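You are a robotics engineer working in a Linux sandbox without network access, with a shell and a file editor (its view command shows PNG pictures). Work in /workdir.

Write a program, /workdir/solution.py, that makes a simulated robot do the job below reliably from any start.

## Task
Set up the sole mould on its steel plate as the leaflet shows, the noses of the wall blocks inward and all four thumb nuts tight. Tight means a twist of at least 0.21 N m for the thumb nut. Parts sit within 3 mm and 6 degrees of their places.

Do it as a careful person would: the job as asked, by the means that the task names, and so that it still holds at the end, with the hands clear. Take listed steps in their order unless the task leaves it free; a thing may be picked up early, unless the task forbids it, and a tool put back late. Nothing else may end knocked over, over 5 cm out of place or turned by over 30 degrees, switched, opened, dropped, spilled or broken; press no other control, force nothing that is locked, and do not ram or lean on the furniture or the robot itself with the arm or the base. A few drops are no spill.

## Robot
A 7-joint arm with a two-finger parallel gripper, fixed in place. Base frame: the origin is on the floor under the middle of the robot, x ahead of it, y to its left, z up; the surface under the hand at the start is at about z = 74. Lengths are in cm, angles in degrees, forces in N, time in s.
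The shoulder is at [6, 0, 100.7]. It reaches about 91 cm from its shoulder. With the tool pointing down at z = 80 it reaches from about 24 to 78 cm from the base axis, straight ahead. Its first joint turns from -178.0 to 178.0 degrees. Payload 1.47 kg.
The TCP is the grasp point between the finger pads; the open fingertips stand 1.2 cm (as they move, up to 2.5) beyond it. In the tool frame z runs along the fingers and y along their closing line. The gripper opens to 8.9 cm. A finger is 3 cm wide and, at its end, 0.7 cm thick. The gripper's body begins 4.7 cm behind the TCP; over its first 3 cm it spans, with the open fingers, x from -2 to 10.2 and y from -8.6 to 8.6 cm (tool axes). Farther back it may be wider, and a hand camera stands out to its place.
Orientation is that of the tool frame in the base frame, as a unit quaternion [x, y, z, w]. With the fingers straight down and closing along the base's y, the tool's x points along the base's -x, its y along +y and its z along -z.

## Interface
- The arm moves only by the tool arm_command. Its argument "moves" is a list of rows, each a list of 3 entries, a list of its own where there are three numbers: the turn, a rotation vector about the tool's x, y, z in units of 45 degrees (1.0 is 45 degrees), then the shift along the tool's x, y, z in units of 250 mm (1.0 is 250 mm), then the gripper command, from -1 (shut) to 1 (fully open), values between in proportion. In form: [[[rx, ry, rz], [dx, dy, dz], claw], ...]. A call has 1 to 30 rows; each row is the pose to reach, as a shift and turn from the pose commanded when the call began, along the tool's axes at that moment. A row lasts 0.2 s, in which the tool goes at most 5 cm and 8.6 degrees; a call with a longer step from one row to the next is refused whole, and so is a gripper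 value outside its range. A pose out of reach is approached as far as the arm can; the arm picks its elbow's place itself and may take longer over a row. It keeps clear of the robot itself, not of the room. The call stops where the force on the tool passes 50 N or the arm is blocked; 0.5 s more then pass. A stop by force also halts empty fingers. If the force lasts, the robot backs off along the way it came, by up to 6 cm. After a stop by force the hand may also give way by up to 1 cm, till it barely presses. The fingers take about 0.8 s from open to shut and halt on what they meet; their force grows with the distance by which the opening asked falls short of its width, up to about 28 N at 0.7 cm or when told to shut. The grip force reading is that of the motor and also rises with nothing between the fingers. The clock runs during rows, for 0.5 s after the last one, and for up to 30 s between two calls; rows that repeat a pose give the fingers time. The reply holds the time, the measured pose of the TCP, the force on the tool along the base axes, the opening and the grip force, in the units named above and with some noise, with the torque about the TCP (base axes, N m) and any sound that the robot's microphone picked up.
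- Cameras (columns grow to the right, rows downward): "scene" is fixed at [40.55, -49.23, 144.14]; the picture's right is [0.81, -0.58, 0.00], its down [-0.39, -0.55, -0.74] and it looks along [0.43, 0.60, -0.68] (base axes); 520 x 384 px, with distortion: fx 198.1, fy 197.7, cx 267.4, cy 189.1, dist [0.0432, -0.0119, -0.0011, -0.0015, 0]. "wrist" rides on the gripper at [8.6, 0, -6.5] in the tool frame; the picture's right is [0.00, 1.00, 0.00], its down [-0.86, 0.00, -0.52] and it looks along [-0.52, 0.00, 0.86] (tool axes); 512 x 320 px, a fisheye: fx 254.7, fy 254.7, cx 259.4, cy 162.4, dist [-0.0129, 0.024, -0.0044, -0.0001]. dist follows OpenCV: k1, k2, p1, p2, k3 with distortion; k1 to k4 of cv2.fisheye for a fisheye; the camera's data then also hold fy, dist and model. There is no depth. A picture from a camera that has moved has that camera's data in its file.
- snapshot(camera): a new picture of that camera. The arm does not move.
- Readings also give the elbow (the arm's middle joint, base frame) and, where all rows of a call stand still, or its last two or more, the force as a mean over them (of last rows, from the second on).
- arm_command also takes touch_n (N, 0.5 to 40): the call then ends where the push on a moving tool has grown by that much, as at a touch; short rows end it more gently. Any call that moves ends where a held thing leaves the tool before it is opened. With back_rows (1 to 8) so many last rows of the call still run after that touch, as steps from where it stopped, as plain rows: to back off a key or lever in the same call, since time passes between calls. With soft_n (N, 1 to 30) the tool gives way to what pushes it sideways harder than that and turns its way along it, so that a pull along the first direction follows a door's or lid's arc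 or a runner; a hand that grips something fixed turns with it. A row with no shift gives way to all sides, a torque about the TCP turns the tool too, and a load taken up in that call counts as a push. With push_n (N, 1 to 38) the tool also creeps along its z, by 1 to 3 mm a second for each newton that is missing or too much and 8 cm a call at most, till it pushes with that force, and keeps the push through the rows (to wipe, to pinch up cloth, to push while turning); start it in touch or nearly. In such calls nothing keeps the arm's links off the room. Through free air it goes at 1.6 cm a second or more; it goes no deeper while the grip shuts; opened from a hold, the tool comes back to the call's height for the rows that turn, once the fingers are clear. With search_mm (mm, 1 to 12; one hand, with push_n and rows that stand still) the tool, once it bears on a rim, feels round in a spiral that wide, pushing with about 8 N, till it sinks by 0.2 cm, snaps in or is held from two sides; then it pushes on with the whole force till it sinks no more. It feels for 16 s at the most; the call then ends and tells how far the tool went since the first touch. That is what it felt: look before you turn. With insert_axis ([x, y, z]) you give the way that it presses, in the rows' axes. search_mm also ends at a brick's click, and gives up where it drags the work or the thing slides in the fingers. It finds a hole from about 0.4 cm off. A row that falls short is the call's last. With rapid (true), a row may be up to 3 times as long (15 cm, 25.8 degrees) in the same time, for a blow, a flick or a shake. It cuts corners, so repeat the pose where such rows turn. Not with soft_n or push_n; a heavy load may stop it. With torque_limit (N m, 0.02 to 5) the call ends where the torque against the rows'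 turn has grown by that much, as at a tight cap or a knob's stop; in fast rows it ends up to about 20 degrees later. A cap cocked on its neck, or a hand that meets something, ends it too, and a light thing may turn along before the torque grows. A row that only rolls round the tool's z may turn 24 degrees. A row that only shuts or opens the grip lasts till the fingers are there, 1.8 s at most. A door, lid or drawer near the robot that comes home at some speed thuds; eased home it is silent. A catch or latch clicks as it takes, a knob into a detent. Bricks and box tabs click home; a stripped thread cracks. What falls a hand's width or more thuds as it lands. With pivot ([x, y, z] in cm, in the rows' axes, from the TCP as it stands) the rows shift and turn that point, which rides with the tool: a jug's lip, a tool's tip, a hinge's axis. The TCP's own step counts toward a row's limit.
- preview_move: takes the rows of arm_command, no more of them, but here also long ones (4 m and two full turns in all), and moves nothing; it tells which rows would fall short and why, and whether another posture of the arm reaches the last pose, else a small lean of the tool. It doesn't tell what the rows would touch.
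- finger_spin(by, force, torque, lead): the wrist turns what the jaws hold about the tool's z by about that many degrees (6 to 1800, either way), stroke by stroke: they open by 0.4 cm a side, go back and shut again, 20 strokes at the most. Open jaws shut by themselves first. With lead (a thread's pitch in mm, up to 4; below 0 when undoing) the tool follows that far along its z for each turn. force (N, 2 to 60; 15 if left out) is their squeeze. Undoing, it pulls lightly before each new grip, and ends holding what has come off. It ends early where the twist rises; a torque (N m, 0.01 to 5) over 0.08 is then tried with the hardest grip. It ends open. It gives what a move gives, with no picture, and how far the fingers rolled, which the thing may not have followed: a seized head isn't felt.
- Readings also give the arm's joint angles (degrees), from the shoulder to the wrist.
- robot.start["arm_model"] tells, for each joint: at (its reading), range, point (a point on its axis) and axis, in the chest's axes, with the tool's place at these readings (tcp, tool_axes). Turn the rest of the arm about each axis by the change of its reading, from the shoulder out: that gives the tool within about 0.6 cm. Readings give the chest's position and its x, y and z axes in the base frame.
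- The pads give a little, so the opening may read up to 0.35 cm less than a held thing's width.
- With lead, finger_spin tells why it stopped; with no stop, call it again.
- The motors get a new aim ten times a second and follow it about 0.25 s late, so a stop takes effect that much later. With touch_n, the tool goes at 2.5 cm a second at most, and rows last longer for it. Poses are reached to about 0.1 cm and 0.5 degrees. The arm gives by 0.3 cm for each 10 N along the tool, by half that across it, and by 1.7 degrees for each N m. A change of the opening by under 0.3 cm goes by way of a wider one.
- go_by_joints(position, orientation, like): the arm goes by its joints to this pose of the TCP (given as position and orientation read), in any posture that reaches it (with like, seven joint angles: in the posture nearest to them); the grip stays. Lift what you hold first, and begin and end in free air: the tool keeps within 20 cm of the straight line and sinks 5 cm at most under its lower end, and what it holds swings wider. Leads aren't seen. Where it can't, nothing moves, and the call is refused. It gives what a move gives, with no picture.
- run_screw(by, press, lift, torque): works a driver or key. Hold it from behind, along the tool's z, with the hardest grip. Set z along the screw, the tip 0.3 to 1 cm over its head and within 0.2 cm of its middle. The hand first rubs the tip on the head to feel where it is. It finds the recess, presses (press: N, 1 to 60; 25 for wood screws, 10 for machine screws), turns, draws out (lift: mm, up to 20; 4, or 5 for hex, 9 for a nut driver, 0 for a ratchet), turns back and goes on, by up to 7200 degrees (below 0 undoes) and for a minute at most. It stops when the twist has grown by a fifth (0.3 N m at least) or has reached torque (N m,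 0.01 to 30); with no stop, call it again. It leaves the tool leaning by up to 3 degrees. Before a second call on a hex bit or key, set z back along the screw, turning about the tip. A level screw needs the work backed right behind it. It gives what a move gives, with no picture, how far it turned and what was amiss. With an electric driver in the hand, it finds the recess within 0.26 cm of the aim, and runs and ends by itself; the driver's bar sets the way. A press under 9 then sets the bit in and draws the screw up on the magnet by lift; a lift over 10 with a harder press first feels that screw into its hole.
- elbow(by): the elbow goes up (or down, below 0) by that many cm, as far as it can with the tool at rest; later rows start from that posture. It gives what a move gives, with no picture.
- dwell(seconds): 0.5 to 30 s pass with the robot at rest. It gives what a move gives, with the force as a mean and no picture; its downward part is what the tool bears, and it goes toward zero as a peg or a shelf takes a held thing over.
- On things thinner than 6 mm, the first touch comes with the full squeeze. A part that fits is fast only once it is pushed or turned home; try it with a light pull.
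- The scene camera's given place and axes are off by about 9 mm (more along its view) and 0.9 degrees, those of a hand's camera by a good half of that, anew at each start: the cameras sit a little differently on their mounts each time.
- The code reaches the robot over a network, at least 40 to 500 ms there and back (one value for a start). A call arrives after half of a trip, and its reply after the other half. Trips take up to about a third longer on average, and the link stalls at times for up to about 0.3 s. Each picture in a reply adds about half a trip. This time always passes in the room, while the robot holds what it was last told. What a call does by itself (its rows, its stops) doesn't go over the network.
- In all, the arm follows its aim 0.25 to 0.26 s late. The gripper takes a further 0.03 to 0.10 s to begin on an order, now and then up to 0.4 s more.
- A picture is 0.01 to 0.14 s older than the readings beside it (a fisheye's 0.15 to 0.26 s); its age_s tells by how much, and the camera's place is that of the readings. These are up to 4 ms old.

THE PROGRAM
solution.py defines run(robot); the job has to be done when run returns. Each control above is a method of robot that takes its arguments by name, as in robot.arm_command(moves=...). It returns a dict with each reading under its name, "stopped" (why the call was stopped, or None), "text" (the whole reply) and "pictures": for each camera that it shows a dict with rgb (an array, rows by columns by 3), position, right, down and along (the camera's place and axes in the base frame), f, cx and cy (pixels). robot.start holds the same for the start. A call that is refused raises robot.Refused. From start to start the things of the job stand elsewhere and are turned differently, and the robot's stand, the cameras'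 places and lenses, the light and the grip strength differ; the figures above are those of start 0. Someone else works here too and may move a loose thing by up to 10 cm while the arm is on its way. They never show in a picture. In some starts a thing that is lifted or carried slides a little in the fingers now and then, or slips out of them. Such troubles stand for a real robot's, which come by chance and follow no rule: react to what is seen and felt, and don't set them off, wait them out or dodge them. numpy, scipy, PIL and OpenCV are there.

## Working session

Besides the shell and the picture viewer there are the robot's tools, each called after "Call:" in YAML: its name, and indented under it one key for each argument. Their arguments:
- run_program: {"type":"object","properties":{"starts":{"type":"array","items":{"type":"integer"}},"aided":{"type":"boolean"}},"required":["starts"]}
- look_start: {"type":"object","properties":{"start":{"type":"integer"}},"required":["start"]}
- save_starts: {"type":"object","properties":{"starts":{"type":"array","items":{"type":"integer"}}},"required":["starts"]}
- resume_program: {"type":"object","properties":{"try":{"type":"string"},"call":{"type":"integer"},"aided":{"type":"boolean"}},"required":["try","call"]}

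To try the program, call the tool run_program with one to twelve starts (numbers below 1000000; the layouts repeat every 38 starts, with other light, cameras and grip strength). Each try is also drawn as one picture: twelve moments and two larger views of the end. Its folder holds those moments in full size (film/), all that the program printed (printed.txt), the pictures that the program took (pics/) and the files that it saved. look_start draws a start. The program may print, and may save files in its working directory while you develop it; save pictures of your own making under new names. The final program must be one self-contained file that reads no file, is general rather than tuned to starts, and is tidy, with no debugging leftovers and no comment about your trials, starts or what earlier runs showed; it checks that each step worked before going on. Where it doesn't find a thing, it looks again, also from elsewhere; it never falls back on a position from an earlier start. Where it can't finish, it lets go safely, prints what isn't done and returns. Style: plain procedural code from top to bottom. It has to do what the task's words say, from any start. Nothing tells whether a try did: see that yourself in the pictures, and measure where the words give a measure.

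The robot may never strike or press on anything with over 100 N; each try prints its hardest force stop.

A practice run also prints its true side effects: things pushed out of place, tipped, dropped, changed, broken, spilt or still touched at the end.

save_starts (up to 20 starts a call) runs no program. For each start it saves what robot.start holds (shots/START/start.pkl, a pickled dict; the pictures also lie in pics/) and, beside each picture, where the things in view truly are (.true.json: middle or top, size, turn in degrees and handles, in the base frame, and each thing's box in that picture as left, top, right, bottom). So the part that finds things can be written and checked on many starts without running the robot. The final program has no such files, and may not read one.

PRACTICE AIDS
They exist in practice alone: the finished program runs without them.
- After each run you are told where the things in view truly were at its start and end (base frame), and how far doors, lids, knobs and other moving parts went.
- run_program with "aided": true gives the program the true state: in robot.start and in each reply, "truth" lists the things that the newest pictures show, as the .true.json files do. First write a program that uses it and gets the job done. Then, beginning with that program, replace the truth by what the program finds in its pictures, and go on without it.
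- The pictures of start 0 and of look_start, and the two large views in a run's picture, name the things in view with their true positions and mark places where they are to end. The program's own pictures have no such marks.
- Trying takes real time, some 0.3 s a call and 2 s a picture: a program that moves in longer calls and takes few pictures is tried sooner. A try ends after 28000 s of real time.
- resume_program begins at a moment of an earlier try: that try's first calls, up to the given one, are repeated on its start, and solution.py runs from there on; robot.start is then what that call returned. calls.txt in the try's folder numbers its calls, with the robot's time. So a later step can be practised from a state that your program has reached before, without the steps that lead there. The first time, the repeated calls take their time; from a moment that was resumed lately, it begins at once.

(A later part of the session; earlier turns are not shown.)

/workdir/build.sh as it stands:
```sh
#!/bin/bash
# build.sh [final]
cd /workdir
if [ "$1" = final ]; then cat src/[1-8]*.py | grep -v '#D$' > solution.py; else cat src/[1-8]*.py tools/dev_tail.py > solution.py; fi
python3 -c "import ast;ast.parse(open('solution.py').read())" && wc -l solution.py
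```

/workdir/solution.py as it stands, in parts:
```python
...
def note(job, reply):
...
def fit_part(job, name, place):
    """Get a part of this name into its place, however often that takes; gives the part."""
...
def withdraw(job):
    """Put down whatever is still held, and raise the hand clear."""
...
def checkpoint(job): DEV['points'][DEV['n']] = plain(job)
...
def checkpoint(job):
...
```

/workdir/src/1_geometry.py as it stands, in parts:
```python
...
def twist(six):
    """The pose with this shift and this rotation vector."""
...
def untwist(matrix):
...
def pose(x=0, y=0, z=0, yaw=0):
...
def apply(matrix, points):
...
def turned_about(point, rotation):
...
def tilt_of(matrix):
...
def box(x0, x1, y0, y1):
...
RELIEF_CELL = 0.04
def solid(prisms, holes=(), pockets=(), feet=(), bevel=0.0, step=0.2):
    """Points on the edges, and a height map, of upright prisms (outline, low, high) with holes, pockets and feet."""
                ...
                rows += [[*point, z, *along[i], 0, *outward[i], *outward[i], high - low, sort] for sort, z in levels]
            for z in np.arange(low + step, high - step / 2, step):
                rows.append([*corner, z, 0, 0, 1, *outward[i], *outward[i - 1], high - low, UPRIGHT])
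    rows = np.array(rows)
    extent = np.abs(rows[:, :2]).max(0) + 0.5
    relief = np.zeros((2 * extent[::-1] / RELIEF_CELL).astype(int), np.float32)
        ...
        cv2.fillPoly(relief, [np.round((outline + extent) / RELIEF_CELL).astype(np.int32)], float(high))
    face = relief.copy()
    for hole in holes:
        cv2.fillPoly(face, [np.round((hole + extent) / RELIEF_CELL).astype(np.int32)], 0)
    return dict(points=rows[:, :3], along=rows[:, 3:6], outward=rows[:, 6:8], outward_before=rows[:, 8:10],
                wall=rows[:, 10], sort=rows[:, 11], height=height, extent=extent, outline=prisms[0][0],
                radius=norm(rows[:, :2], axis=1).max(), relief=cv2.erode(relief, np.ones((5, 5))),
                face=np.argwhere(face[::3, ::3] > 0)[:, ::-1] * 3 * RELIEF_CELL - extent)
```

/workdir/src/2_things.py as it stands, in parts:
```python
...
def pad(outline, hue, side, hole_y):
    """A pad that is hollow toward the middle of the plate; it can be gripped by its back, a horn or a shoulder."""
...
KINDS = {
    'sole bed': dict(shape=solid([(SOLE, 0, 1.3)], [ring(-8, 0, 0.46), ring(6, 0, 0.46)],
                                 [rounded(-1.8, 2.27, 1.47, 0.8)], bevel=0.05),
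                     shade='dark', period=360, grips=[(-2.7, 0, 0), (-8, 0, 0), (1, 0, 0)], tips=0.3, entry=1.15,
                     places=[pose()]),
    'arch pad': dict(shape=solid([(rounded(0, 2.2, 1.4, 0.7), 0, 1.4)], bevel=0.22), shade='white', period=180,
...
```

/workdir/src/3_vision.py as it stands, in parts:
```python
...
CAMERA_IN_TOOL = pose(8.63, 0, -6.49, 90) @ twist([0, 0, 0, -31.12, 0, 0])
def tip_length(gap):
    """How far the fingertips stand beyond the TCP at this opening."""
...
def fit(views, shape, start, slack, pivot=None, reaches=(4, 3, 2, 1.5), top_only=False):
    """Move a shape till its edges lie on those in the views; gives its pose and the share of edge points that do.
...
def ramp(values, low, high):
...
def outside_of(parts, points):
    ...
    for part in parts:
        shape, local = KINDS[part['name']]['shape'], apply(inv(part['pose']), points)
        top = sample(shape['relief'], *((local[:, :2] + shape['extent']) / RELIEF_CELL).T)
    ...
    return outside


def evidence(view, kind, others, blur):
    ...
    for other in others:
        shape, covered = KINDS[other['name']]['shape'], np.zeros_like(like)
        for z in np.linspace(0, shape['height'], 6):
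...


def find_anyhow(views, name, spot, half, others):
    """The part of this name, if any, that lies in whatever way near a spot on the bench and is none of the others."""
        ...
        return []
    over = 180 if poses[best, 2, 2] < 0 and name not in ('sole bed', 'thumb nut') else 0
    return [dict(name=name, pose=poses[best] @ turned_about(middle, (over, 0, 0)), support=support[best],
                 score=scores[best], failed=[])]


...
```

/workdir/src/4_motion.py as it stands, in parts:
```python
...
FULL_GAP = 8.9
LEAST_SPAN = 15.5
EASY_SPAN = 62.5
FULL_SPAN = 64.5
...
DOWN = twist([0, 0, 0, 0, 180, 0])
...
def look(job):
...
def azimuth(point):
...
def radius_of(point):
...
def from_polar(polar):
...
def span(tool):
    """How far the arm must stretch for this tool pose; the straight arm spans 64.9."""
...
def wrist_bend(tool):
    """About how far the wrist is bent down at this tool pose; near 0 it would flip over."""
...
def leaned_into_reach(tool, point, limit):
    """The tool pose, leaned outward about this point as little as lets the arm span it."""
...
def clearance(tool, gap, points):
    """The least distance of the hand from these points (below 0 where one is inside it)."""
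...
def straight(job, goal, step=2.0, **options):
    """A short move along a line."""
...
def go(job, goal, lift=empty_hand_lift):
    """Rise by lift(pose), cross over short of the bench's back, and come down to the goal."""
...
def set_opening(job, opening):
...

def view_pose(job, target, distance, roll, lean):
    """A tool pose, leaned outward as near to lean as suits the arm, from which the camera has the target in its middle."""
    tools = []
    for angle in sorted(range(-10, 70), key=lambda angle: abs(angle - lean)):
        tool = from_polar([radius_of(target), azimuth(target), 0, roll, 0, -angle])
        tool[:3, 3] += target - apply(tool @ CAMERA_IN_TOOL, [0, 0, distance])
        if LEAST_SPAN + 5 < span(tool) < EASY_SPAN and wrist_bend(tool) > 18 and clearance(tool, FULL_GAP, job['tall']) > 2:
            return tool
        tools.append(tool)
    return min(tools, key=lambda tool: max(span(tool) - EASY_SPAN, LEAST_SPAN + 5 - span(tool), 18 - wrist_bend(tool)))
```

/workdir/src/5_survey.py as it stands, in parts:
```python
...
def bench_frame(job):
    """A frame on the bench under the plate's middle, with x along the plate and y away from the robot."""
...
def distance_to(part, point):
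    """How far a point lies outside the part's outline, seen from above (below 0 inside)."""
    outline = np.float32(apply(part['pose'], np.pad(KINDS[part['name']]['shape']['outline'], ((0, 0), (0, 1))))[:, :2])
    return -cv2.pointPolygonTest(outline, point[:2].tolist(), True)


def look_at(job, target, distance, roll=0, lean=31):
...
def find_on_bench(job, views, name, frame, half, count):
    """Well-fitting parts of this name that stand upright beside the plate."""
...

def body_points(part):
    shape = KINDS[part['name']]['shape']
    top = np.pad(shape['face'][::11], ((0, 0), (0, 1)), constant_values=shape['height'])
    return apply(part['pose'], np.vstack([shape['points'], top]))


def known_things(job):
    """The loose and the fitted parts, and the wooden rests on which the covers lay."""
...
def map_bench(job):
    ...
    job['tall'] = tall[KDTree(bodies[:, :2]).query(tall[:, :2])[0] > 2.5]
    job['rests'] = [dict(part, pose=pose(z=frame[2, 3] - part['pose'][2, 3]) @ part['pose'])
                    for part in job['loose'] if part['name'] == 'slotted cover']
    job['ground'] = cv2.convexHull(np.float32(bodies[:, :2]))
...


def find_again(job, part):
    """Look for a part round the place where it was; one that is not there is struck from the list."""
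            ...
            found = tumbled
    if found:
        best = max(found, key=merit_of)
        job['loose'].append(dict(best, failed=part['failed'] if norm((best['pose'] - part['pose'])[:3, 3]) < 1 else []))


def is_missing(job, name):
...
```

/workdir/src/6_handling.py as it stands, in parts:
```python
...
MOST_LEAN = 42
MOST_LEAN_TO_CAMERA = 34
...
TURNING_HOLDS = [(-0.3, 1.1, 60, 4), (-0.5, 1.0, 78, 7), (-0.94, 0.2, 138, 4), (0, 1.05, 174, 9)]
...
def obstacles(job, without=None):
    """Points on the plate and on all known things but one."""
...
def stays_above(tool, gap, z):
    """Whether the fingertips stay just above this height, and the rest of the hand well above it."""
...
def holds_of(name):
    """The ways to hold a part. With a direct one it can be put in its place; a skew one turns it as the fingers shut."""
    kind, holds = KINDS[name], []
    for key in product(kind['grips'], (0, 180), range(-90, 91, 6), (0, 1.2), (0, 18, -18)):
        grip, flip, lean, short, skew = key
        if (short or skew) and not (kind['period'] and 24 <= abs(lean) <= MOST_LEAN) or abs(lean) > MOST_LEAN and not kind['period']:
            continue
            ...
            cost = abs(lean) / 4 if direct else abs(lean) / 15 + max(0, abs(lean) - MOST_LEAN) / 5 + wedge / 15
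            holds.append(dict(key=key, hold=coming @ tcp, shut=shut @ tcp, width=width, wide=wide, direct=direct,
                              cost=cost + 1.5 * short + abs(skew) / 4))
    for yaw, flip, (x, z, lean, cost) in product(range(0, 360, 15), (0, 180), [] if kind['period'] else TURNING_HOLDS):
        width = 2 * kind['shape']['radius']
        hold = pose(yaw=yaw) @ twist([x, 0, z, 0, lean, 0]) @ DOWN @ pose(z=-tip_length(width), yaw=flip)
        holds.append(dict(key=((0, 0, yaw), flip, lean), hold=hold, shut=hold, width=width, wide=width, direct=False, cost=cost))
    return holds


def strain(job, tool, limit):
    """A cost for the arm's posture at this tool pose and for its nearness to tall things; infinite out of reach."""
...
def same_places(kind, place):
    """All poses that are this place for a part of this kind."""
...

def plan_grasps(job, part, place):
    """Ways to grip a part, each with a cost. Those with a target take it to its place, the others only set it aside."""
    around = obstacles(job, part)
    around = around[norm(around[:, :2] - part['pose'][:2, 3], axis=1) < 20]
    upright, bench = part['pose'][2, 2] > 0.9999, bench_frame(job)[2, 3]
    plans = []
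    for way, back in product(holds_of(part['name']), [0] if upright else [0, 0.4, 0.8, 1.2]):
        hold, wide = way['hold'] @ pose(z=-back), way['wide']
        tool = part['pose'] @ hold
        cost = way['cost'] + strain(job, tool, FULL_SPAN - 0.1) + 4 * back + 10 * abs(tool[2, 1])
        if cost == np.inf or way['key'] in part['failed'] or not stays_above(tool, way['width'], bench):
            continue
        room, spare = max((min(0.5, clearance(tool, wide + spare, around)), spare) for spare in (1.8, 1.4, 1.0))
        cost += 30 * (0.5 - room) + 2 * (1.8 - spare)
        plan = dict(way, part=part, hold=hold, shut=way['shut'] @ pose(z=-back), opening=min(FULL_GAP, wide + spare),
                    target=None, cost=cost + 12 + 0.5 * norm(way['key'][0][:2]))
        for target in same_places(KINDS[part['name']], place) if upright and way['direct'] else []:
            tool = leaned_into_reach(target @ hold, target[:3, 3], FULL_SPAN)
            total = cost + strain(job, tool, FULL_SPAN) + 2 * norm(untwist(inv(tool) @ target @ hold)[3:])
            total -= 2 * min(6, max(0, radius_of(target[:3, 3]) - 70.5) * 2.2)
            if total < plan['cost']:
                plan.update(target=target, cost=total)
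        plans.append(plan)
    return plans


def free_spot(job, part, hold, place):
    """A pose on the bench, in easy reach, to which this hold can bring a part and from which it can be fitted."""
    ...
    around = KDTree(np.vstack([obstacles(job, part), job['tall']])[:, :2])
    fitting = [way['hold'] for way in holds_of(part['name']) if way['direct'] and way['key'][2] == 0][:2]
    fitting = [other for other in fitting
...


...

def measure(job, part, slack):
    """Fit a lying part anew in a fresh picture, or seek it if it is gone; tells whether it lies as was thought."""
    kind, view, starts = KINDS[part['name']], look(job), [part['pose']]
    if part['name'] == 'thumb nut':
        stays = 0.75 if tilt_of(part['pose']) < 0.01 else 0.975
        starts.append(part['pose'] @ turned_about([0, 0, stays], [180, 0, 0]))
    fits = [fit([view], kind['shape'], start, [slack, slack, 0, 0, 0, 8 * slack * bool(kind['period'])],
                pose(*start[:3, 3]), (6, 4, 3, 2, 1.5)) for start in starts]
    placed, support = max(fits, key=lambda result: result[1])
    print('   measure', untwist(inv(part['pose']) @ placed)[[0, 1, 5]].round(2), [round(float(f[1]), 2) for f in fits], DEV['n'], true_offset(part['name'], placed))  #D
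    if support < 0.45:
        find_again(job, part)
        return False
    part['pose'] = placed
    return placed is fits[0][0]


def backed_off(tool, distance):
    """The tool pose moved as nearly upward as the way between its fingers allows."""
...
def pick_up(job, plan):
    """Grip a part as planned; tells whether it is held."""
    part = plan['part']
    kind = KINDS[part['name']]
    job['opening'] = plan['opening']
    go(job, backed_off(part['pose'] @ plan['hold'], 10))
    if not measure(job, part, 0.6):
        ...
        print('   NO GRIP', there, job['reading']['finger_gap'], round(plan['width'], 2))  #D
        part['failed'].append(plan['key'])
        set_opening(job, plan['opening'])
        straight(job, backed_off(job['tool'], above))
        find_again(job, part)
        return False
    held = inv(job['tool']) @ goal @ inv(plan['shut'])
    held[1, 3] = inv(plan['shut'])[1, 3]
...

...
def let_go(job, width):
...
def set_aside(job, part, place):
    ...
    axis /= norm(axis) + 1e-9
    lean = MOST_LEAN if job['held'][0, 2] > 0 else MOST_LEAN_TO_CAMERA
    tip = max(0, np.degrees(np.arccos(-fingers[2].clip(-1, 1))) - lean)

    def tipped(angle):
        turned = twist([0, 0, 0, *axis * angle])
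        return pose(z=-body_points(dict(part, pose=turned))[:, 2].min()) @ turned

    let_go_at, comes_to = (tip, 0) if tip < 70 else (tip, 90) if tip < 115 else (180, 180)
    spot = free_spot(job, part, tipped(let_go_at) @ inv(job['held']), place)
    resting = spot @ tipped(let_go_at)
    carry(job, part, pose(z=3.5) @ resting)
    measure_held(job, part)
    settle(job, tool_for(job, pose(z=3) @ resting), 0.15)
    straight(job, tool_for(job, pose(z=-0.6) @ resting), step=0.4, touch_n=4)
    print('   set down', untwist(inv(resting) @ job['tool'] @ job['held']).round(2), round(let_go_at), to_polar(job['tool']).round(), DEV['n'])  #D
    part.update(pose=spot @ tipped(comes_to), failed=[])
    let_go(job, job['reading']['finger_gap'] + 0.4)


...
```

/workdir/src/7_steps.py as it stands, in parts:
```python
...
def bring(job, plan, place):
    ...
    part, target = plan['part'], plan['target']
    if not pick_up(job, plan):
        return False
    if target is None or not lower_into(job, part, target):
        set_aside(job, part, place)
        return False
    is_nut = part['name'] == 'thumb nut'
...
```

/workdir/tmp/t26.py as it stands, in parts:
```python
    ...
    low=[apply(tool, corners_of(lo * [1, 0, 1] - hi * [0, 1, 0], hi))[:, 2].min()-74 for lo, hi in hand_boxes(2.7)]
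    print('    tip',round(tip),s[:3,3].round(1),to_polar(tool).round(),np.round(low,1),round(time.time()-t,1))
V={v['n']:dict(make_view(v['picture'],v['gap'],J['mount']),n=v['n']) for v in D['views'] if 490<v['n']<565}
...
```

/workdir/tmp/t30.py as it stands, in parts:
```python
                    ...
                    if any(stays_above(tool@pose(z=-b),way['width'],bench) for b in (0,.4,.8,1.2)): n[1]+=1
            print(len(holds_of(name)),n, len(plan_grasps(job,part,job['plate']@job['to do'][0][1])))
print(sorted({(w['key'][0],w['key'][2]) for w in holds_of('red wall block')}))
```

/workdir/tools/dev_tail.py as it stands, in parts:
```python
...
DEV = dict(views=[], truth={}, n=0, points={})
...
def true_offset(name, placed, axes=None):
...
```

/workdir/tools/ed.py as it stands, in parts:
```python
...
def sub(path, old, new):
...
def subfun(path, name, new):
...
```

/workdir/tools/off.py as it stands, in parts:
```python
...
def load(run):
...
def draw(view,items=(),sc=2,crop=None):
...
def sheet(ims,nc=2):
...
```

```bash
cd /workdir && for f in runs/01[2-6]_*/log.txt; do grep -H -B3 -A5 SLIPPED $f | grep -E "SLIPPED|ANYHOW|tilt [0-9]+ \(\(" | cut -c1-170; done | head -50; python3 - <<'E'
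import json,glob
f=sorted(glob.glob('/workdir/shots/0/*scene*.true.json')+glob.glob('/workdir/shots/0/pics/*scene*.true.json'))
print(f)
d=json.load(open(f[0]))
for t in (d if isinstance(d,list) else d.get('things',d)): print({k:v for k,v in t.items() if k!='box'})
E
```

```text
runs/014_start12/log.txt:   SLIPPED [20.6 -9.8  6.  -0.4  0.2 39.7] 146 stopped in row 8: the held thing left the tool; the commanded pose is now the measured one
runs/014_start12/log.txt-toe pad [56.5 -2.1 74. ] r 50.6 tilt 0 ((1.5, 0, 90), 180, 0, 0, 0) 0.3 direct 149
runs/014_start5/log.txt:   SLIPPED [19.   8.5  6.2 -0.3  0.  88.5] 99 stopped in row 8: the held thing left the tool; the commanded pose is now the measured one
runs/014_start5/log.txt-heel pad [31.4 67.6 74. ] r 72.2 tilt 0 ((-1.5, 0, 90), 0, 12, 0, 0) 3.6 direct 102
runs/015_start12/log.txt:   SLIPPED [31.8 19.1  3.  -0.  -0.  33.3] 126 stopped in row 3: the held thing left the tool; the commanded pose is now the measured one
runs/015_start12/log.txt-toe pad [86.6 16.2 74. ] r 82.2 tilt 0 ((-0.9, -3.8, 32), 180, 30, 0, 0) 17.2 fetch 129
runs/015_start12/log.txt:   SLIPPED [18.9 -7.2  6.4  0.5  0.1 30. ] 161 stopped in row 9: the held thing left the tool; the commanded pose is now the measured one
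runs/015_start12/log.txt-   ANYHOW toe pad [ 58.5   7.5  75.6  -0.   -2.  -17.1] tilt 2 [(0.71, 0.79), (0.71, 0.79), (0.71, 0.79), (0.71, 0.79), (0.14, 0.23), (0.16, 0.26
runs/015_start12/log.txt-toe pad [58.5  7.5 75.6] r 53.1 tilt 2 ((1.5, 0, 90), 180, 0, 0, 0) 13.1 fetch 168
runs/015_start12/log.txt:   SLIPPED [ 34.9 -19.9   3.    0.2  -0.2 -75.5] 240 stopped in row 11: the held thing left the tool; the commanded pose is now the measured one
runs/015_start12/log.txt-red wall block [ 63.8 -11.8  74. ] r 59.0 tilt 0 ((0, 0, 90), 180, 0, 0, 0) 0.1 direct 243
runs/015_start5/log.txt:   SLIPPED [ -31.5   -1.     4.2    0.1   -0.1 -158.3] 250 stopped in row 10: the held thing left the tool; the commanded pose is now the measured
runs/015_start5/log.txt-   ANYHOW blue wall block [ 71.5   3.1  76.  -75.7  52.2 -56.3] tilt 87 [(0.64, 0.84), (0.62, 0.78), (0.6, 0.66), (0.61, 0.67), (0.63, 0.77), (0.5
runs/015_start5/log.txt:   SLIPPED [ 0.3 -6.8  3.3 -0.2  0.2  2.2] 410 stopped in row 3: the held thing left the tool; the commanded pose is now the measured one
runs/015_start5/log.txt-   ANYHOW slotted cover [ 58.9  48.6  78.2  -0.8  -1.9 124.7] tilt 2 [(0.7, 0.91), (0.7, 0.91), (0.7, 0.91), (0.7, 0.91), (0.68, 0.91), (-0.01, 0.
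runs/015_start5/log.txt-slotted cover [58.9 48.6 78.2] r 71.8 tilt 2 ((0, 0, 0), 180, 0, 0, 0) 14.3 fetch 417
runs/015_start5/log.txt:   SLIPPED [ -23.8    6.     5.3    0.5   -0.1 -158.3] 537 stopped in row 7: the held thing left the tool; the commanded pose is now the measured 
runs/015_start5/log.txt-thumb nut [55.4  7.2 74. ] r 49.9 tilt 0 ((0, 0, 0), 180, 0, 0, 0) -2.7 direct 543
runs/015_start7/log.txt:   SLIPPED [ 25.6  -5.4   5.1  -0.4  -0.1 151.7] 229 stopped in row 10: the held thing left the tool; the commanded pose is now the measured one
runs/015_start7/log.txt-blue wall block [ 40.9 -41.6  74. ] r 54.3 tilt 0 ((0, 0, 90), 0, 0, 0, 0) 0.2 direct 232
runs/016_start12/log.txt:   SLIPPED [ 27.3 -20.    3. ] 144 stopped in row 3: the held thing left the tool; the commanded pose is now the measured one
runs/016_start12/log.txt-toe pad [54.7 -5.6 74. ] r 49.1 tilt 0 ((1.5, 0, 90), 180, 0, 0, 0) 0.5 direct 149
runs/016_start12/log.txt:   SLIPPED [19.5  0.2  6.5] 356 stopped in row 5: the held thing left the tool; the commanded pose is now the measured one
runs/016_start12/log.txt-slotted cover [67.5 11.4 74. ] r 62.6 tilt 0 ((0, 0, 0), 180, 0, 0, 0) 0.1 direct 360
runs/016_start12/log.txt:   SLIPPED [-38.8 -15.7   3. ] 450 stopped in row 2: the held thing left the tool; the commanded pose is now the measured one
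runs/016_start12/log.txt-thumb nut [17.1 41.9 74. ] r 43.3 tilt 0 ((0, 0, 75), 180, 0, 0, 0) 0.0 direct 456
['/workdir/shots/0/pics/000_scene.true.json']
{'name': 'mould plate', 'centre': [48.6, 42.0, 77.1], 'size': [34.0, 20.0, 6.2], 'yaw': -40.0, 'tilt': 0, 'foot_top_z': [74.0, 80.2]}
{'name': 'sole bed', 'centre': [36.6, 22.9, 74.6], 'size': [22.2, 7.5, 1.3], 'yaw': 127.0, 'tilt': 0, 'foot_top_z': [74.0, 75.3]}
{'name': 'arch pad', 'centre': [12.9, 71.2, 74.7], 'size': [4.4, 2.8, 1.4], 'yaw': 124.0, 'tilt': 0, 'foot_top_z': [74.0, 75.4]}
{'name': 'heel pad', 'centre': [28.9, 70.9, 75.4], 'size': [7.7, 9.8, 2.8], 'yaw': 55.0, 'tilt': 0, 'foot_top_z': [74.0, 76.8]}
{'name': 'toe pad', 'centre': [66.4, -9.2, 75.4], 'size': [7.7, 9.8, 2.8], 'yaw': -129.0, 'tilt': 0, 'foot_top_z': [74.0, 76.8]}
{'name': 'red wall block', 'centre': [70.1, 15.8, 75.4], 'size': [4.0, 5.3, 2.8], 'yaw': -171.0, 'tilt': 0, 'foot_top_z': [74.0, 76.8]}
{'name': 'blue wall block', 'centre': [78.5, 8.2, 75.4], 'size': [4.0, 5.4, 2.8], 'yaw': 171.0, 'tilt': 0, 'foot_top_z': [74.0, 76.8]}
{'name': 'green wall block', 'centre': [54.3, 4.2, 75.4], 'size': [4.0, 4.6, 2.8], 'yaw': 92.0, 'tilt': 0, 'foot_top_z': [74.0, 76.8]}
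{'name': 'slotted cover', 'centre': [58.5, 21.0, 75.4], 'size': [20.8, 3.2, 0.8], 'yaw': 46.0, 'tilt': 0, 'foot_top_z': [75.0, 75.8]}
{'name': 'red wall block', 'centre': [19.0, 60.6, 75.4], 'size': [4.0, 5.3, 2.8], 'yaw': -149.0, 'tilt': 0, 'foot_top_z': [74.0, 76.8]}
{'name': 'blue wall block', 'centre': [4.9, 62.6, 75.4], 'size': [4.0, 5.4, 2.8], 'yaw': -89.0, 'tilt': 0, 'foot_top_z': [74.0, 76.8]}
{'name': 'green wall block', 'centre': [10.9, 55.7, 75.4], 'size': [4.0, 4.6, 2.8], 'yaw': -155.0, 'tilt': 0, 'foot_top_z': [74.0, 76.8]}
{'name': 'slotted cover', 'centre': [30.3, 57.0, 75.4], 'size': [20.8, 3.2, 0.8], 'yaw': 42.0, 'tilt': 0, 'foot_top_z': [75.0, 75.8]}
{'name': 'thumb nut', 'centre': [17.0, 35.2, 74.7], 'size': [2.8, 2.8, 1.5], 'yaw': 83.0, 'tilt': 0, 'foot_top_z': [74.0, 75.5]}
{'name': 'thumb nut', 'centre': [-5.4, 59.5, 74.7], 'size': [2.8, 2.8, 1.5], 'yaw': -147.0, 'tilt': 0, 'foot_top_z': [74.0, 75.5]}
{'name': 'thumb nut', 'centre': [62.8, 13.0, 74.7], 'size': [2.8, 2.8, 1.5], 'yaw': 82.0, 'tilt': 0, 'foot_top_z': [74.0, 75.5]}
```

```bash
cd /workdir && cat > tmp/t31.py <<'E'
exec(open('/workdir/tools/off.py').read())
from scipy.optimize import minimize
D,V=load('017_start49'); job=D['job']
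vs=[v for v in V if v['n'] in (552,557,575,577)]
print([r['pose'][:3,3].round(1) for r in job['rests']])
R=min(job['rests'],key=lambda r:norm(r['pose'][:2,3]-[58,19]))['pose']
def mk(L,W,h,e,H=1.0): return solid([(box(-L,L,-W,W),0,h),(box(L-e,L,-W,W),h,H),(box(-L,e-L,-W,W),h,H)])
best=[]
for L in (6.4,6.7,7.0,7.3):
  for W in (1.5,1.7,1.9):
    for h in (0.15,0.3,0.5):
      for e in (0.7,1.0):
        P,s=fit(vs,mk(L,W,h,e),R,[.3,.3,0,0,0,2],reaches=(4,2,1.5)); best.append((round(s,2),L,W,h,e,untwist(inv(R)@P)[[0,1,5]].round(2).tolist()))
best.sort(reverse=True); print(*best[:8],sep='\n')
_,L,W,h,e,_=best[0]
sheet([draw(v,[(mk(L,W,h,e),R)],sc=1.5) for v in vs])
E
python3 tmp/t31.py
```

```text
[array([28.2, 49.6, 74. ]), array([61.2, 19.7, 74. ])]
(np.float64(0.53), 7.3, 1.9, 0.15, 1.0, [-0.27, -0.06, -0.09])
(np.float64(0.52), 7.3, 1.7, 0.5, 0.7, [-0.26, -0.17, 0.35])
(np.float64(0.52), 7.0, 1.9, 0.15, 0.7, [0.04, -0.06, -0.02])
(np.float64(0.51), 7.3, 1.9, 0.15, 0.7, [-0.26, -0.06, -0.08])
(np.float64(0.51), 7.3, 1.7, 0.15, 1.0, [-0.27, -0.25, -0.09])
(np.float64(0.51), 7.0, 1.7, 0.5, 0.7, [0.03, -0.16, 0.3])
(np.float64(0.51), 7.0, 1.7, 0.15, 0.7, [0.04, -0.26, -0.03])
(np.float64(0.5), 7.3, 1.9, 0.5, 0.7, [-0.27, -0.0, 0.2])
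```

View /workdir/tmp/a.png

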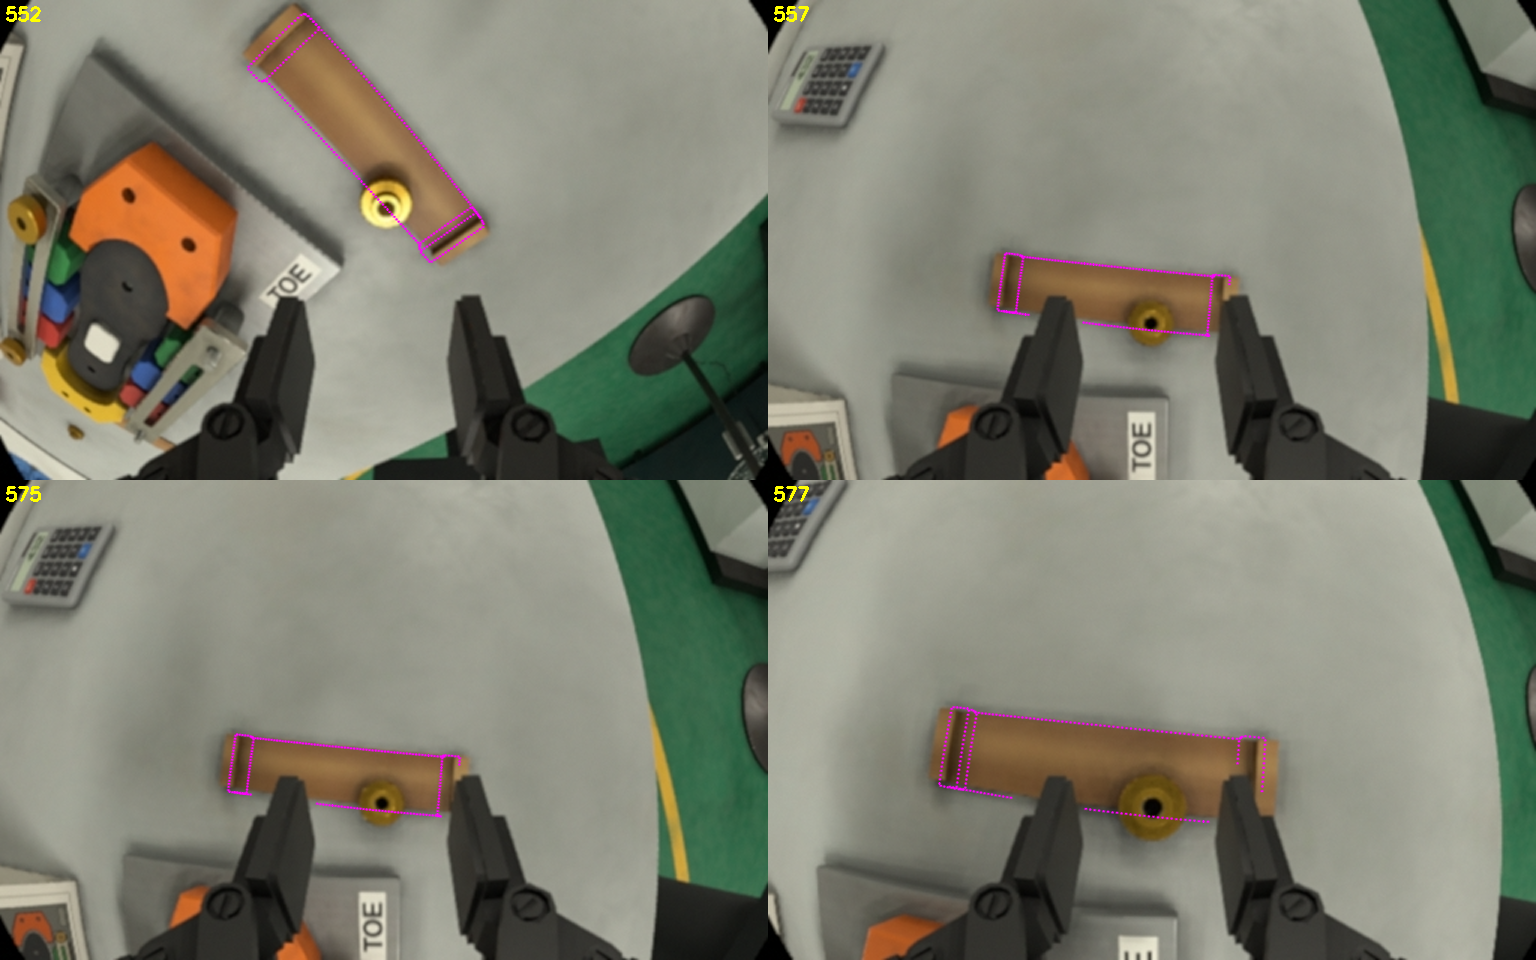

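```bash
cd /workdir && rm -rf src_017 && cp -r src src_017 && cat tools/ed.py && cat > tmp/e1.py <<'E'
exec(open('/workdir/tools/ed.py').read())
sub('1_geometry', """    face = relief.copy()
    for hole in holes:
        cv2.fillPoly(face, [np.round((hole + extent) / RELIEF_CELL).astype(np.int32)], 0)
    return dict(points=rows[:, :3], along=rows[:, 3:6], outward=rows[:, 6:8], outward_before=rows[:, 8:10],
                wall=rows[:, 10], sort=rows[:, 11], height=height, extent=extent, outline=prisms[0][0],
                radius=norm(rows[:, :2], axis=1).max(), relief=cv2.erode(relief, np.ones((5, 5))),
                face=np.argwhere(face[::3, ::3] > 0)[:, ::-1] * 3 * RELIEF_CELL - extent)
""", """    heights = relief.copy()
    for hole in holes:
        cv2.fillPoly(heights, [np.round((hole + extent) / RELIEF_CELL).astype(np.int32)], 0)
    heights = heights[::3, ::3]
    face = np.argwhere(heights > 0)[:, ::-1] * 3 * RELIEF_CELL - extent
    return dict(points=rows[:, :3], along=rows[:, 3:6], outward=rows[:, 6:8], outward_before=rows[:, 8:10],
                wall=rows[:, 10], sort=rows[:, 11], height=height, extent=extent, outline=prisms[0][0],
                radius=norm(rows[:, :2], axis=1).max(), relief=cv2.erode(relief, np.ones((5, 5))), face=face,
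                body=np.vstack([rows[:, :3], np.c_[face, heights[heights > 0]][::11]]))
""")
s=open('/workdir/src/2_things.py').read().rstrip('\n')
s+='''
ONE_SIDED = ('sole bed', 'thumb nut')
SHAPES = {name: kind['shape'] for name, kind in KINDS.items()}
SHAPES['cover rest'] = solid([(box(-8, 8, -1.8, 1.8), 0, 0.2)] + [(box(x, x + 1, -1.8, 1.8), 0.2, 1) for x in (-8, 7)])


def middle_of(part):
    return apply(part['pose'], [0, 0, SHAPES[part['name']]['height'] / 2])


def turned_over(part):
    return dict(part, pose=turned_about(middle_of(part), 180 * part['pose'][:3, 0]) @ part['pose'])


def body_points(part):
    return apply(part['pose'], SHAPES[part['name']]['body'])


'''
open('/workdir/src/2_things.py','w').write(s)
sub('3_vision', "shape, local = KINDS[part['name']]['shape'], apply", "shape, local = SHAPES[part['name']], apply")
sub('3_vision', "shape, covered = KINDS[other['name']]['shape'], np", "shape, covered = SHAPES[other['name']], np")
sub('3_vision', """    over = 180 if poses[best, 2, 2] < 0 and name not in ('sole bed', 'thumb nut') else 0
    return [dict(name=name, pose=poses[best] @ turned_about(middle, (over, 0, 0)), support=support[best],
                 score=scores[best], failed=[])]
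""", """    part = dict(name=name, pose=poses[best], support=support[best], score=scores[best], failed=[])
    return [turned_over(part) if poses[best, 2, 2] < 0 and name not in ONE_SIDED else part]
""")
subfun('4_motion', 'view_pose', '''def view_pose(job, target, distance, roll, lean):
    """A tool pose, leaned outward as near to lean as suits the arm, from which the camera has the target in its middle."""
    tools = []
    for angle in sorted(range(-10, 70), key=lambda angle: abs(angle - lean)):
        tool = from_polar([radius_of(target), azimuth(target), 0, roll, 0, -angle])
        tools.append(pose(*target - apply(tool @ CAMERA_IN_TOOL, [0, 0, distance])) @ tool)
    return min(tools, key=lambda tool: max(0, span(tool) - EASY_SPAN, LEAST_SPAN + 5 - span(tool), 18 - wrist_bend(tool),
                                           5 * (2 - clearance(tool, FULL_GAP, job['tall']))))
''')
sub('5_survey', "np.pad(KINDS[part['name']]['shape']['outline']", "np.pad(SHAPES[part['name']]['outline']")
sub('5_survey', '''def body_points(part):
    shape = KINDS[part['name']]['shape']
    top = np.pad(shape['face'][::11], ((0, 0), (0, 1)), constant_values=shape['height'])
    return apply(part['pose'], np.vstack([shape['points'], top]))


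''', '')
sub('5_survey', "[dict(part, pose=pose(z=frame[2, 3] - part['pose'][2, 3]) @ part['pose'])\n                    for part in job['loose'] if part['name'] == 'slotted cover']",
 "[dict(name='cover rest', pose=part['pose'] @ pose(z=-1)) for part in job['loose']\n                    if part['pose'][2, 3] > frame[2, 3] + 0.5]")
subfun('5_survey', 'find_again', '''def find_near(job, name, point, half, distance, sides, enough):
    """The part of this name, if any, within half of a point, seen from these sides or till it shows well enough upright."""
    spot, views = np.r_[point[:2], bench_frame(job)[2, 3]], []
    for roll, lean in sides:
        views.append(look_at(job, point, distance, roll, lean))
        found = [new for new in find_on_bench(job, views, name, pose(*spot), (half, half), 4)
                 if all(distance_to(other, new['pose'][:3, 3]) > 0.5 for other in job['loose'])]
        if any(new['support'] > enough for new in found):
            break
    else:
        for tumbled in find_anyhow(views, name, spot, (half, half), known_things(job)):
            if all(new['support'] + 0.1 < tumbled['support'] for new in found):
                return tumbled
    return max(found, key=merit_of, default=None)


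def find_again(job, part):
    """Look for a part round where it was, then closely at how it lies; one that is not there is struck from the list."""
    name = part['name']
    job['loose'] = [other for other in job['loose'] if other is not part]
    point = np.r_[part['pose'][:2, 3], bench_frame(job)[2, 3]]
    new = find_near(job, name, point, 16, 28, [(0, 31), (70, 10), (-70, 10)], 0.75)
    new = new and find_near(job, name, middle_of(new), 3, 19 + SHAPES[name]['radius'] / 2, [(-110, 0), (0, 0), (110, 0)], 1)
    if new:
        print('   FOUND', name, middle_of(new).round(1), 'tilt', round(np.degrees(np.arccos(new['pose'][2, 2].clip(-1, 1)))), round(new['support'], 2), DEV['n'], true_offset(name, new['pose']))  #D
        job['loose'].append(dict(new, failed=part['failed'] if norm(middle_of(new) - middle_of(part)) < 1 else []))
''')
sub('5_survey', '''        if found:
            find_again(job, max(found, key=merit_of))
''', '''        found = [part for part in found if cv2.pointPolygonTest(job['ground'], part['pose'][:2, 3].tolist(), True) > -10]
        for part in sorted(found, key=merit_of, reverse=True)[:3]:
            if is_missing(job, name):
                find_again(job, part)
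''')

sub('6_handling', '''    for yaw, flip, (x, z, lean, cost) in product(range(0, 360, 15), (0, 180), [] if kind['period'] else TURNING_HOLDS):
        width = 2 * kind['shape']['radius']
        hold = pose(yaw=yaw) @ twist([x, 0, z, 0, lean, 0]) @ DOWN @ pose(z=-tip_length(width), yaw=flip)
        holds.append(dict(key=((0, 0, yaw), flip, lean), hold=hold, shut=hold, width=width, wide=width, direct=False, cost=cost))
    return holds
''', '''    radius, height = kind['shape']['radius'], kind['shape']['height']
    frames = [(twist([x, 0, z, 0, lean, 0]), 2 * radius, cost) for x, z, lean, cost in TURNING_HOLDS if name == 'thumb nut']
    frames += [(twist([0, 0.9, height / 2, 90, 0, 0]), height, 14)] * int(radius < 4)
    for (frame, width, cost), yaw, flip in product(frames, range(0, 360, 15), (0, 180)):
        hold = pose(yaw=yaw) @ frame @ DOWN @ pose(z=-tip_length(width), yaw=flip)
        holds.append(dict(hold=hold, shut=hold, width=width, wide=width, direct=False, cost=cost, lean=90))
        holds[-1]['key'] = (yaw, flip, cost)  #D
    return holds
''')
sub('6_handling', '''            holds.append(dict(key=key, hold=coming @ tcp, shut=shut @ tcp, width=width, wide=wide, direct=direct,
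                              cost=cost + 1.5 * short + abs(skew) / 4))
''', '''            cost += 1.5 * short + abs(skew) / 4 + 0.5 * norm(grip[:2]) * (not direct)
            holds.append(dict(hold=coming @ tcp, shut=shut @ tcp, width=width, wide=wide, direct=direct, cost=cost, lean=lean))
            holds[-1]['key'] = (grip, flip, lean, short, skew)  #D
''')
sub('6_handling', '''    for key in product(kind['grips'], (0, 180), range(-90, 91, 6), (0, 1.2), (0, 18, -18)):
        grip, flip, lean, short, skew = key
''', '''    for grip, flip, lean, short, skew in product(kind['grips'], (0, 180), range(-30, 91, 6), (0, 1.2), (0, 18, -18)):
''')
subfun('6_handling', 'plan_grasps', '''def plan_grasps(job, part, place):
    """Ways to grip a part, each with a cost. Those with a target take it to its place, the others only set it aside."""
    around = obstacles(job, part)
    around = around[norm(around[:, :2] - part['pose'][:2, 3], axis=1) < 20]
    upright, bench = part['pose'][2, 2] > 0.9999, bench_frame(job)[2, 3]
    poses = [part['pose']] + [turned_over(part)['pose']] * (part['name'] not in ONE_SIDED)
    plans = []
    for lying, way, back in product(poses, holds_of(part['name']), [0] if upright else [0, 0.4, 0.8, 1.2]):
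        hold, wide = way['hold'] @ pose(z=-back), way['wide']
        tool = lying @ hold
        cost = way['cost'] + strain(job, tool, FULL_SPAN - 0.1) + 4 * back + 10 * abs(tool[2, 1])
        if cost == np.inf or not stays_above(tool, way['width'], bench):
            continue
        room, spare = max((min(0.5, clearance(tool, wide + spare, around)), spare) for spare in (1.8, 1.4, 1.0))
        cost += 30 * (0.5 - room) + 2 * (1.8 - spare)
        cost += sum(8 * ramp(abs(tool[:3, 1] @ failed[:3, 1]), 0.7, 1) + (tool[:3, 0] @ failed[:3, 0]) for failed in part['failed'])
        plan = dict(way, part=part, lying=lying, hold=hold, shut=way['shut'] @ pose(z=-back),
                    opening=min(FULL_GAP, wide + spare), target=None, cost=cost + 12)
        for target in same_places(KINDS[part['name']], place) if upright and way['direct'] else []:
            tool = leaned_into_reach(target @ hold, target[:3, 3], FULL_SPAN)
            total = cost + strain(job, tool, FULL_SPAN) + 2 * norm(untwist(inv(tool) @ target @ hold)[3:])
            total -= 2 * min(6, max(0, radius_of(target[:3, 3]) - 70.5) * 2.2)
            if total < plan['cost']:
                plan.update(target=target, cost=total)
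        plans.append(plan)
    return plans
''')
sub('6_handling', "if way['direct'] and way['key'][2] == 0][:2]", "if way['direct'] and way['lean'] == 0][:2]")
subfun('6_handling', 'measure', '''def measure(job, part, slack):
    """Fit a lying part anew in a fresh picture; tells whether it lies as was thought."""
    kind, view, starts = KINDS[part['name']], look(job), [part['pose']]
    if part['name'] == 'thumb nut' and part['pose'][2, 2] > 0.9999:
        starts.append(turned_over(part)['pose'])
    fits = [fit([view], kind['shape'], start, [slack, slack, 0, 0, 0, 8 * slack * bool(kind['period'])],
                pose(*start[:3, 3]), (6, 4, 3, 2, 1.5)) for start in starts]
    placed, support = fits[0]
    print('   measure', untwist(inv(part['pose']) @ placed)[[0, 1, 5]].round(2), [round(float(f[1]), 2) for f in fits], DEV['n'], true_offset(part['name'], placed))  #D
    if support < max(0.45, fits[-1][1] - 0.1):
        return len(part['failed']) >= 2
    part['pose'] = placed
    return True
''')
sub('6_handling', '''    kind = KINDS[part['name']]
    job['opening'] = plan['opening']
    go(job, backed_off''', '''    kind = KINDS[part['name']]
    part['pose'], job['opening'] = plan['lying'], plan['opening']
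    go(job, backed_off''')
sub('6_handling', '''        part['failed'].append(plan['key'])
        set_opening(job, plan['opening'])
        straight(job, backed_off(job['tool'], above))
        find_again(job, part)
        return False
''', '''        set_opening(job, plan['opening'])
        straight(job, backed_off(job['tool'], above))
        return False
''')
sub('7_steps', '''    if not pick_up(job, plan):
        return False
''', '''    if not pick_up(job, plan):
        part['failed'].append(part['pose'] @ plan['hold'])
        find_again(job, part)
        return False
''')
sub('6_handling', '''    lean = MOST_LEAN if job['held'][0, 2] > 0 else MOST_LEAN_TO_CAMERA
    tip = max(0, np.degrees(np.arccos(-fingers[2].clip(-1, 1))) - lean)
''', '''    lean = 0 if abs(job['held'][1, 2]) > 0.7 else MOST_LEAN if job['held'][0, 2] > 0 else MOST_LEAN_TO_CAMERA
    tip = max(0, np.degrees(np.arccos(-fingers[2].clip(-1, 1))) - lean)
    turned = twist([0, 0, 0, *axis * (tip if tip < 115 else 180)])
    tipped = pose(z=-body_points(dict(part, pose=turned))[:, 2].min()) @ turned
    resting = free_spot(job, part, tipped @ inv(job['held']), place) @ tipped
''')
sub('6_handling', '''
    def tipped(angle):
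        turned = twist([0, 0, 0, *axis * angle])
        return pose(z=-body_points(dict(part, pose=turned))[:, 2].min()) @ turned

    let_go_at, comes_to = (tip, 0) if tip < 70 else (tip, 90) if tip < 115 else (180, 180)
    spot = free_spot(job, part, tipped(let_go_at) @ inv(job['held']), place)
    resting = spot @ tipped(let_go_at)
''', '')
sub('6_handling', "round(let_go_at)", "round(tip)")
sub('6_handling', '''    part.update(pose=spot @ tipped(comes_to), failed=[])
    let_go(job, job['reading']['finger_gap'] + 0.4)
''', '''    part.update(pose=resting @ inv(tipped), failed=[])
    let_go(job, job['reading']['finger_gap'] + 0.4)
    if tip > 10:
        find_again(job, part)
''')
E
python3 tmp/e1.py && ./build.sh && grep -n "KINDS\[part\['name'\]\]\['shape'\]" src/*.py
```

```text
import re
def sub(path, old, new):
    path='/workdir/src/'+path
    s=open(path).read(); assert s.count(old)==1,(path,old,s.count(old)); open(path,'w').write(s.replace(old,new))
def subfun(path, name, new):
    path='/workdir/src/'+path
    s=open(path).read()
    m=re.search(r'^def %s\(.*?(?=^\n\n(?:def |@|# ---)|^\n\n\Z|\Z)'%name, s, re.S|re.M); assert m,name
    open(path,'w').write(s[:m.start()]+new.lstrip('\n')+s[m.end():])Traceback (most recent call last):
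  File "/workdir/tmp/e1.py", line 2, in <module>
    sub('1_geometry', """    face = relief.copy()
    ~~~^^^^^^^^^^^^^^^^^^^^^^^^^^^^^^^^^^^^^^^^^^
        for hole in holes:
        ^^^^^^^^^^^^^^^^^^
    ...<13 lines>...
                    body=np.vstack([rows[:, :3], np.c_[face, heights[heights > 0]][::11]]))
                    ^^^^^^^^^^^^^^^^^^^^^^^^^^^^^^^^^^^^^^^^^^^^^^^^^^^^^^^^^^^^^^^^^^^^^^^
    """)
    ^^^^
  File "<string>", line 4, in sub
FileNotFoundError: [Errno 2] No such file or directory: '/workdir/src/1_geometry'
```

```bash
cd /workdir && sed -i "s#path='/workdir/src/'+path#path='/workdir/src/'+path.replace('.py','')+'.py'#" tools/ed.py && python3 tmp/e1.py && sed -i "s/KINDS\[part\['name'\]\]\['shape'\]/SHAPES[part['name']]/" src/*.py && ./build.sh && cat > tmp/t30.py <<'E'
exec(open('/workdir/tools/off.py').read())
def true_offset(*a): return ''
for run,name in (('017_start45','red wall block'),('017_start48','green wall block'),('017_start49','thumb nut'),('017_start41','thumb nut')):
    D=pickle.load(open(f'/workdir/runs/{run}/dev.pkl','rb')); job=D['job']
    job['rests']=[dict(name='cover rest',pose=r['pose']) for r in job['rests']]
    place=job['plate']@job['to do'][0][1]
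    for part in job['loose']:
        if part['name']==name:
            part['failed']=[]
            t=time.time(); plans=sorted(plan_grasps(job,part,place),key=lambda p:p['cost'])
            print(run, middle_of(part).round(1), round(np.degrees(np.arccos(part['pose'][2,2].clip(-1,1)))), len(plans), round(time.time()-t,1),'s', [(p['key'],round(float(p['cost']),1), round(tilt_of(p['lying']@p['hold']))) for p in plans[:3]])
E
python3 tmp/t30.py; sed -n '/^def set_aside/,/^def lower_into/p' src/6_handling.py
```

```text
1460 solution.py
017_start45 [ 30.8 -49.   75.4] 0 98 0.9 s [(((0, 0, 90), 0, 0, 0, 0), 0.1, 0), (((0, 0, 90), 0, -6, 0, 0), 1.6, 6), (((0, 0, 90), 0, 6, 0, 0), 1.6, 6)]
017_start45 [41.3  5.  76.4] 87 107 2.8 s [((165, 0, 14), 29.8, 12), ((15, 180, 14), 29.8, 12), ((180, 0, 14), 29.8, 4)]
017_start48 [21.9 42.3 76.8] 89 74 2.1 s [((45, 180, 14), 27.7, 6), ((135, 0, 14), 27.7, 6), ((135, 180, 14), 28.2, 6)]
017_start49 [23.6 65.6 74.3] 1 0 0.8 s []
017_start49 [58.1 19.1 74.8] 180 215 4.5 s [((90, 180, 4), 17.6, 42), ((240, 180, 4), 17.7, 42), ((75, 180, 4), 17.7, 42)]
017_start41 [38.4 30.7 75.2] 92 36 0.6 s [((330, 180, 4), 17.9, 32), ((330, 0, 4), 18.2, 32), ((330, 180, 7), 19.3, 14)]
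017_start41 [ 46.7 -21.   74.7] 0 204 3.6 s [(((0, 0, 30), 180, 0, 0, 0), 4.1, 0), (((0, 0, 30), 0, 0, 0, 0), 4.5, 0), (((0, 0, 105), 0, 0, 0, 0), 11.3, 0)]
def set_aside(job, part, place):
    """Set the held part down in easy reach, as nearly upright as this hold lets it lie."""
    fingers = job['held'][2, :3]
    axis = np.cross(fingers, [0, 0, -1])
    axis /= norm(axis) + 1e-9
    lean = 0 if abs(job['held'][1, 2]) > 0.7 else MOST_LEAN if job['held'][0, 2] > 0 else MOST_LEAN_TO_CAMERA
    tip = max(0, np.degrees(np.arccos(-fingers[2].clip(-1, 1))) - lean)
    turned = twist([0, 0, 0, *axis * (tip if tip < 115 else 180)])
    tipped = pose(z=-body_points(dict(part, pose=turned))[:, 2].min()) @ turned
    resting = free_spot(job, part, tipped @ inv(job['held']), place) @ tipped
    carry(job, part, pose(z=3.5) @ resting)
    measure_held(job, part)
    settle(job, tool_for(job, pose(z=3) @ resting), 0.15)
    straight(job, tool_for(job, pose(z=-0.6) @ resting), step=0.4, touch_n=4)
    print('   set down', untwist(inv(resting) @ job['tool'] @ job['held']).round(2), round(tip), to_polar(job['tool']).round(), DEV['n'])  #D
    part.update(pose=resting @ inv(tipped), failed=[])
    let_go(job, job['reading']['finger_gap'] + 0.4)
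    if tip > 10:
        find_again(job, part)


def lower_into(job, part, target):
```

```bash
cd /workdir && for s in 41 45 48 49; do tail -n 1 runs/017_start$s/calls.txt | cut -c1-150; done; cat > tools/cont.py <<'E'

def _run(robot):
    import glob
    best = None
    for f in DEV['cont']:
        old = pickle.load(open(f'/workdir/runs/{f}/dev.pkl', 'rb'))
        last = [r for n, _, _, _, r in old['log'] if 'orientation' in r][-1]
        d = norm(np.subtract(last['position'], robot.start['position']))
        if best is None or d < best[0]: best = (d, f, old['job'], old['n'])
        del old
    print('CONT', best[:2])
    job = dict(best[2], robot=robot, held=None); DEV['J'] = job; DEV['n'] = best[3]
    job['rests'] = [dict(name='cover rest', pose=r['pose']) for r in job['rests']]
    for part in job['loose']: part['failed'] = []
    note(job, robot.start)
    try:
        name = job['to do'][0][0]
        for part in [p for p in job['loose'] if p['name'] == name]: find_again(job, part)
        for _ in range(DEV['steps']):
            if not job['to do']: break
            name, place = job['to do'][0]
            checkpoint(job)
            part = fit_part(job, name, job['plate'] @ place)
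            job['loose'] = [other for other in job['loose'] if other is not part]
            job['placed'].append(part)
            job['to do'].pop(0)
        print('done')
    except Exception as trouble:
        traceback.print_exc(file=sys.stdout)
    withdraw(job)
E
./build.sh && cat tools/cont.py >> solution.py && echo "DEV['cont'] = ['017_start41', '017_start45', '017_start48', '017_start49']; DEV['steps'] = 2" >> solution.py
```

```text
661 1579.0 s arm_command
266 672.3 s arm_command
381 770.5 s arm_command
609 1424.4 s arm_command
1460 solution.py
```

Call:
resume_program:
  try: "017_start49"
  call: 609
  aided: true

```text
start 49: the program ran to its end; ended at 1755 s after 112 calls; force stops 0; side effects: none; picture: runs/018_start49/film.png
truly, at the start (base frame, cm): mould plate middle [49.3, 40.7, 77.1], turned -45.0 degrees; sole bed middle [33.5, 24.6, 74.6], turned 131.0 degrees; arch pad middle [15.8, 41.0, 74.7], turned -39.0 degrees; heel pad middle [27.0, 69.1, 75.4], turned -143.0 degrees; toe pad middle [82.3, 16.6, 75.4], turned 72.0 degrees; red wall block middle [68.6, 9.3, 75.4], turned 65.0 degrees; blue wall block middle [47.3, 8.5, 75.4], turned 147.0 degrees; green wall block middle [74.5, -4.1, 75.4], turned 19.0 degrees; slotted cover middle [61.2, 19.7, 75.4], turned 39.0 degrees; red wall block middle [19.2, 54.3, 75.4], turned -149.0 degrees; blue wall block middle [11.5, 70.1, 75.4], turned 9.0 degrees; green wall block middle [10.6, 46.0, 75.4], turned 95.0 degrees; slotted cover middle [28.2, 49.6, 75.4], turned 51.0 degrees; thumb nut middle [10.7, 56.0, 74.7], turned -91.0 degrees; thumb nut middle [3.3, 59.8, 74.7], turned -169.0 degrees; thumb nut middle [71.2, 32.7, 74.7], turned -166.0 degrees
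truly, at the end (base frame, cm): mould plate middle [49.3, 40.7, 77.1], turned -45.0 degrees; sole bed middle [49.4, 40.7, 76.0], turned -45.0 degrees; arch pad middle [48.1, 41.9, 76.6], turned -45.0 degrees; heel pad middle [41.0, 49.0, 76.8], turned -46.0 degrees; toe pad middle [57.5, 32.4, 76.8], turned -45.0 degrees; red wall block middle [67.6, 8.2, 75.4], turned 56.0 degrees; blue wall block middle [47.3, 8.5, 75.4], turned 147.0 degrees; green wall block middle [74.5, -1.4, 75.4], turned 14.0 degrees; slotted cover middle [61.2, 19.7, 75.4], turned 39.0 degrees; red wall block middle [19.2, 54.3, 75.4], turned -149.0 degrees; blue wall block middle [11.5, 70.1, 75.4], turned 9.0 degrees; green wall block middle [47.9, 32.9, 76.8], turned 135.0 degrees; slotted cover middle [58.8, 50.0, 74.4], turned -40.0 degrees; thumb nut middle [38.1, 42.0, 79.8], turned 155.0 degrees; thumb nut middle [50.5, 29.5, 79.8], turned -128.0 degrees; thumb nut middle [51.4, 3.5, 74.7], turned -173.0 degrees
done
real 488 s, cpu 38 s, 721 calls
```

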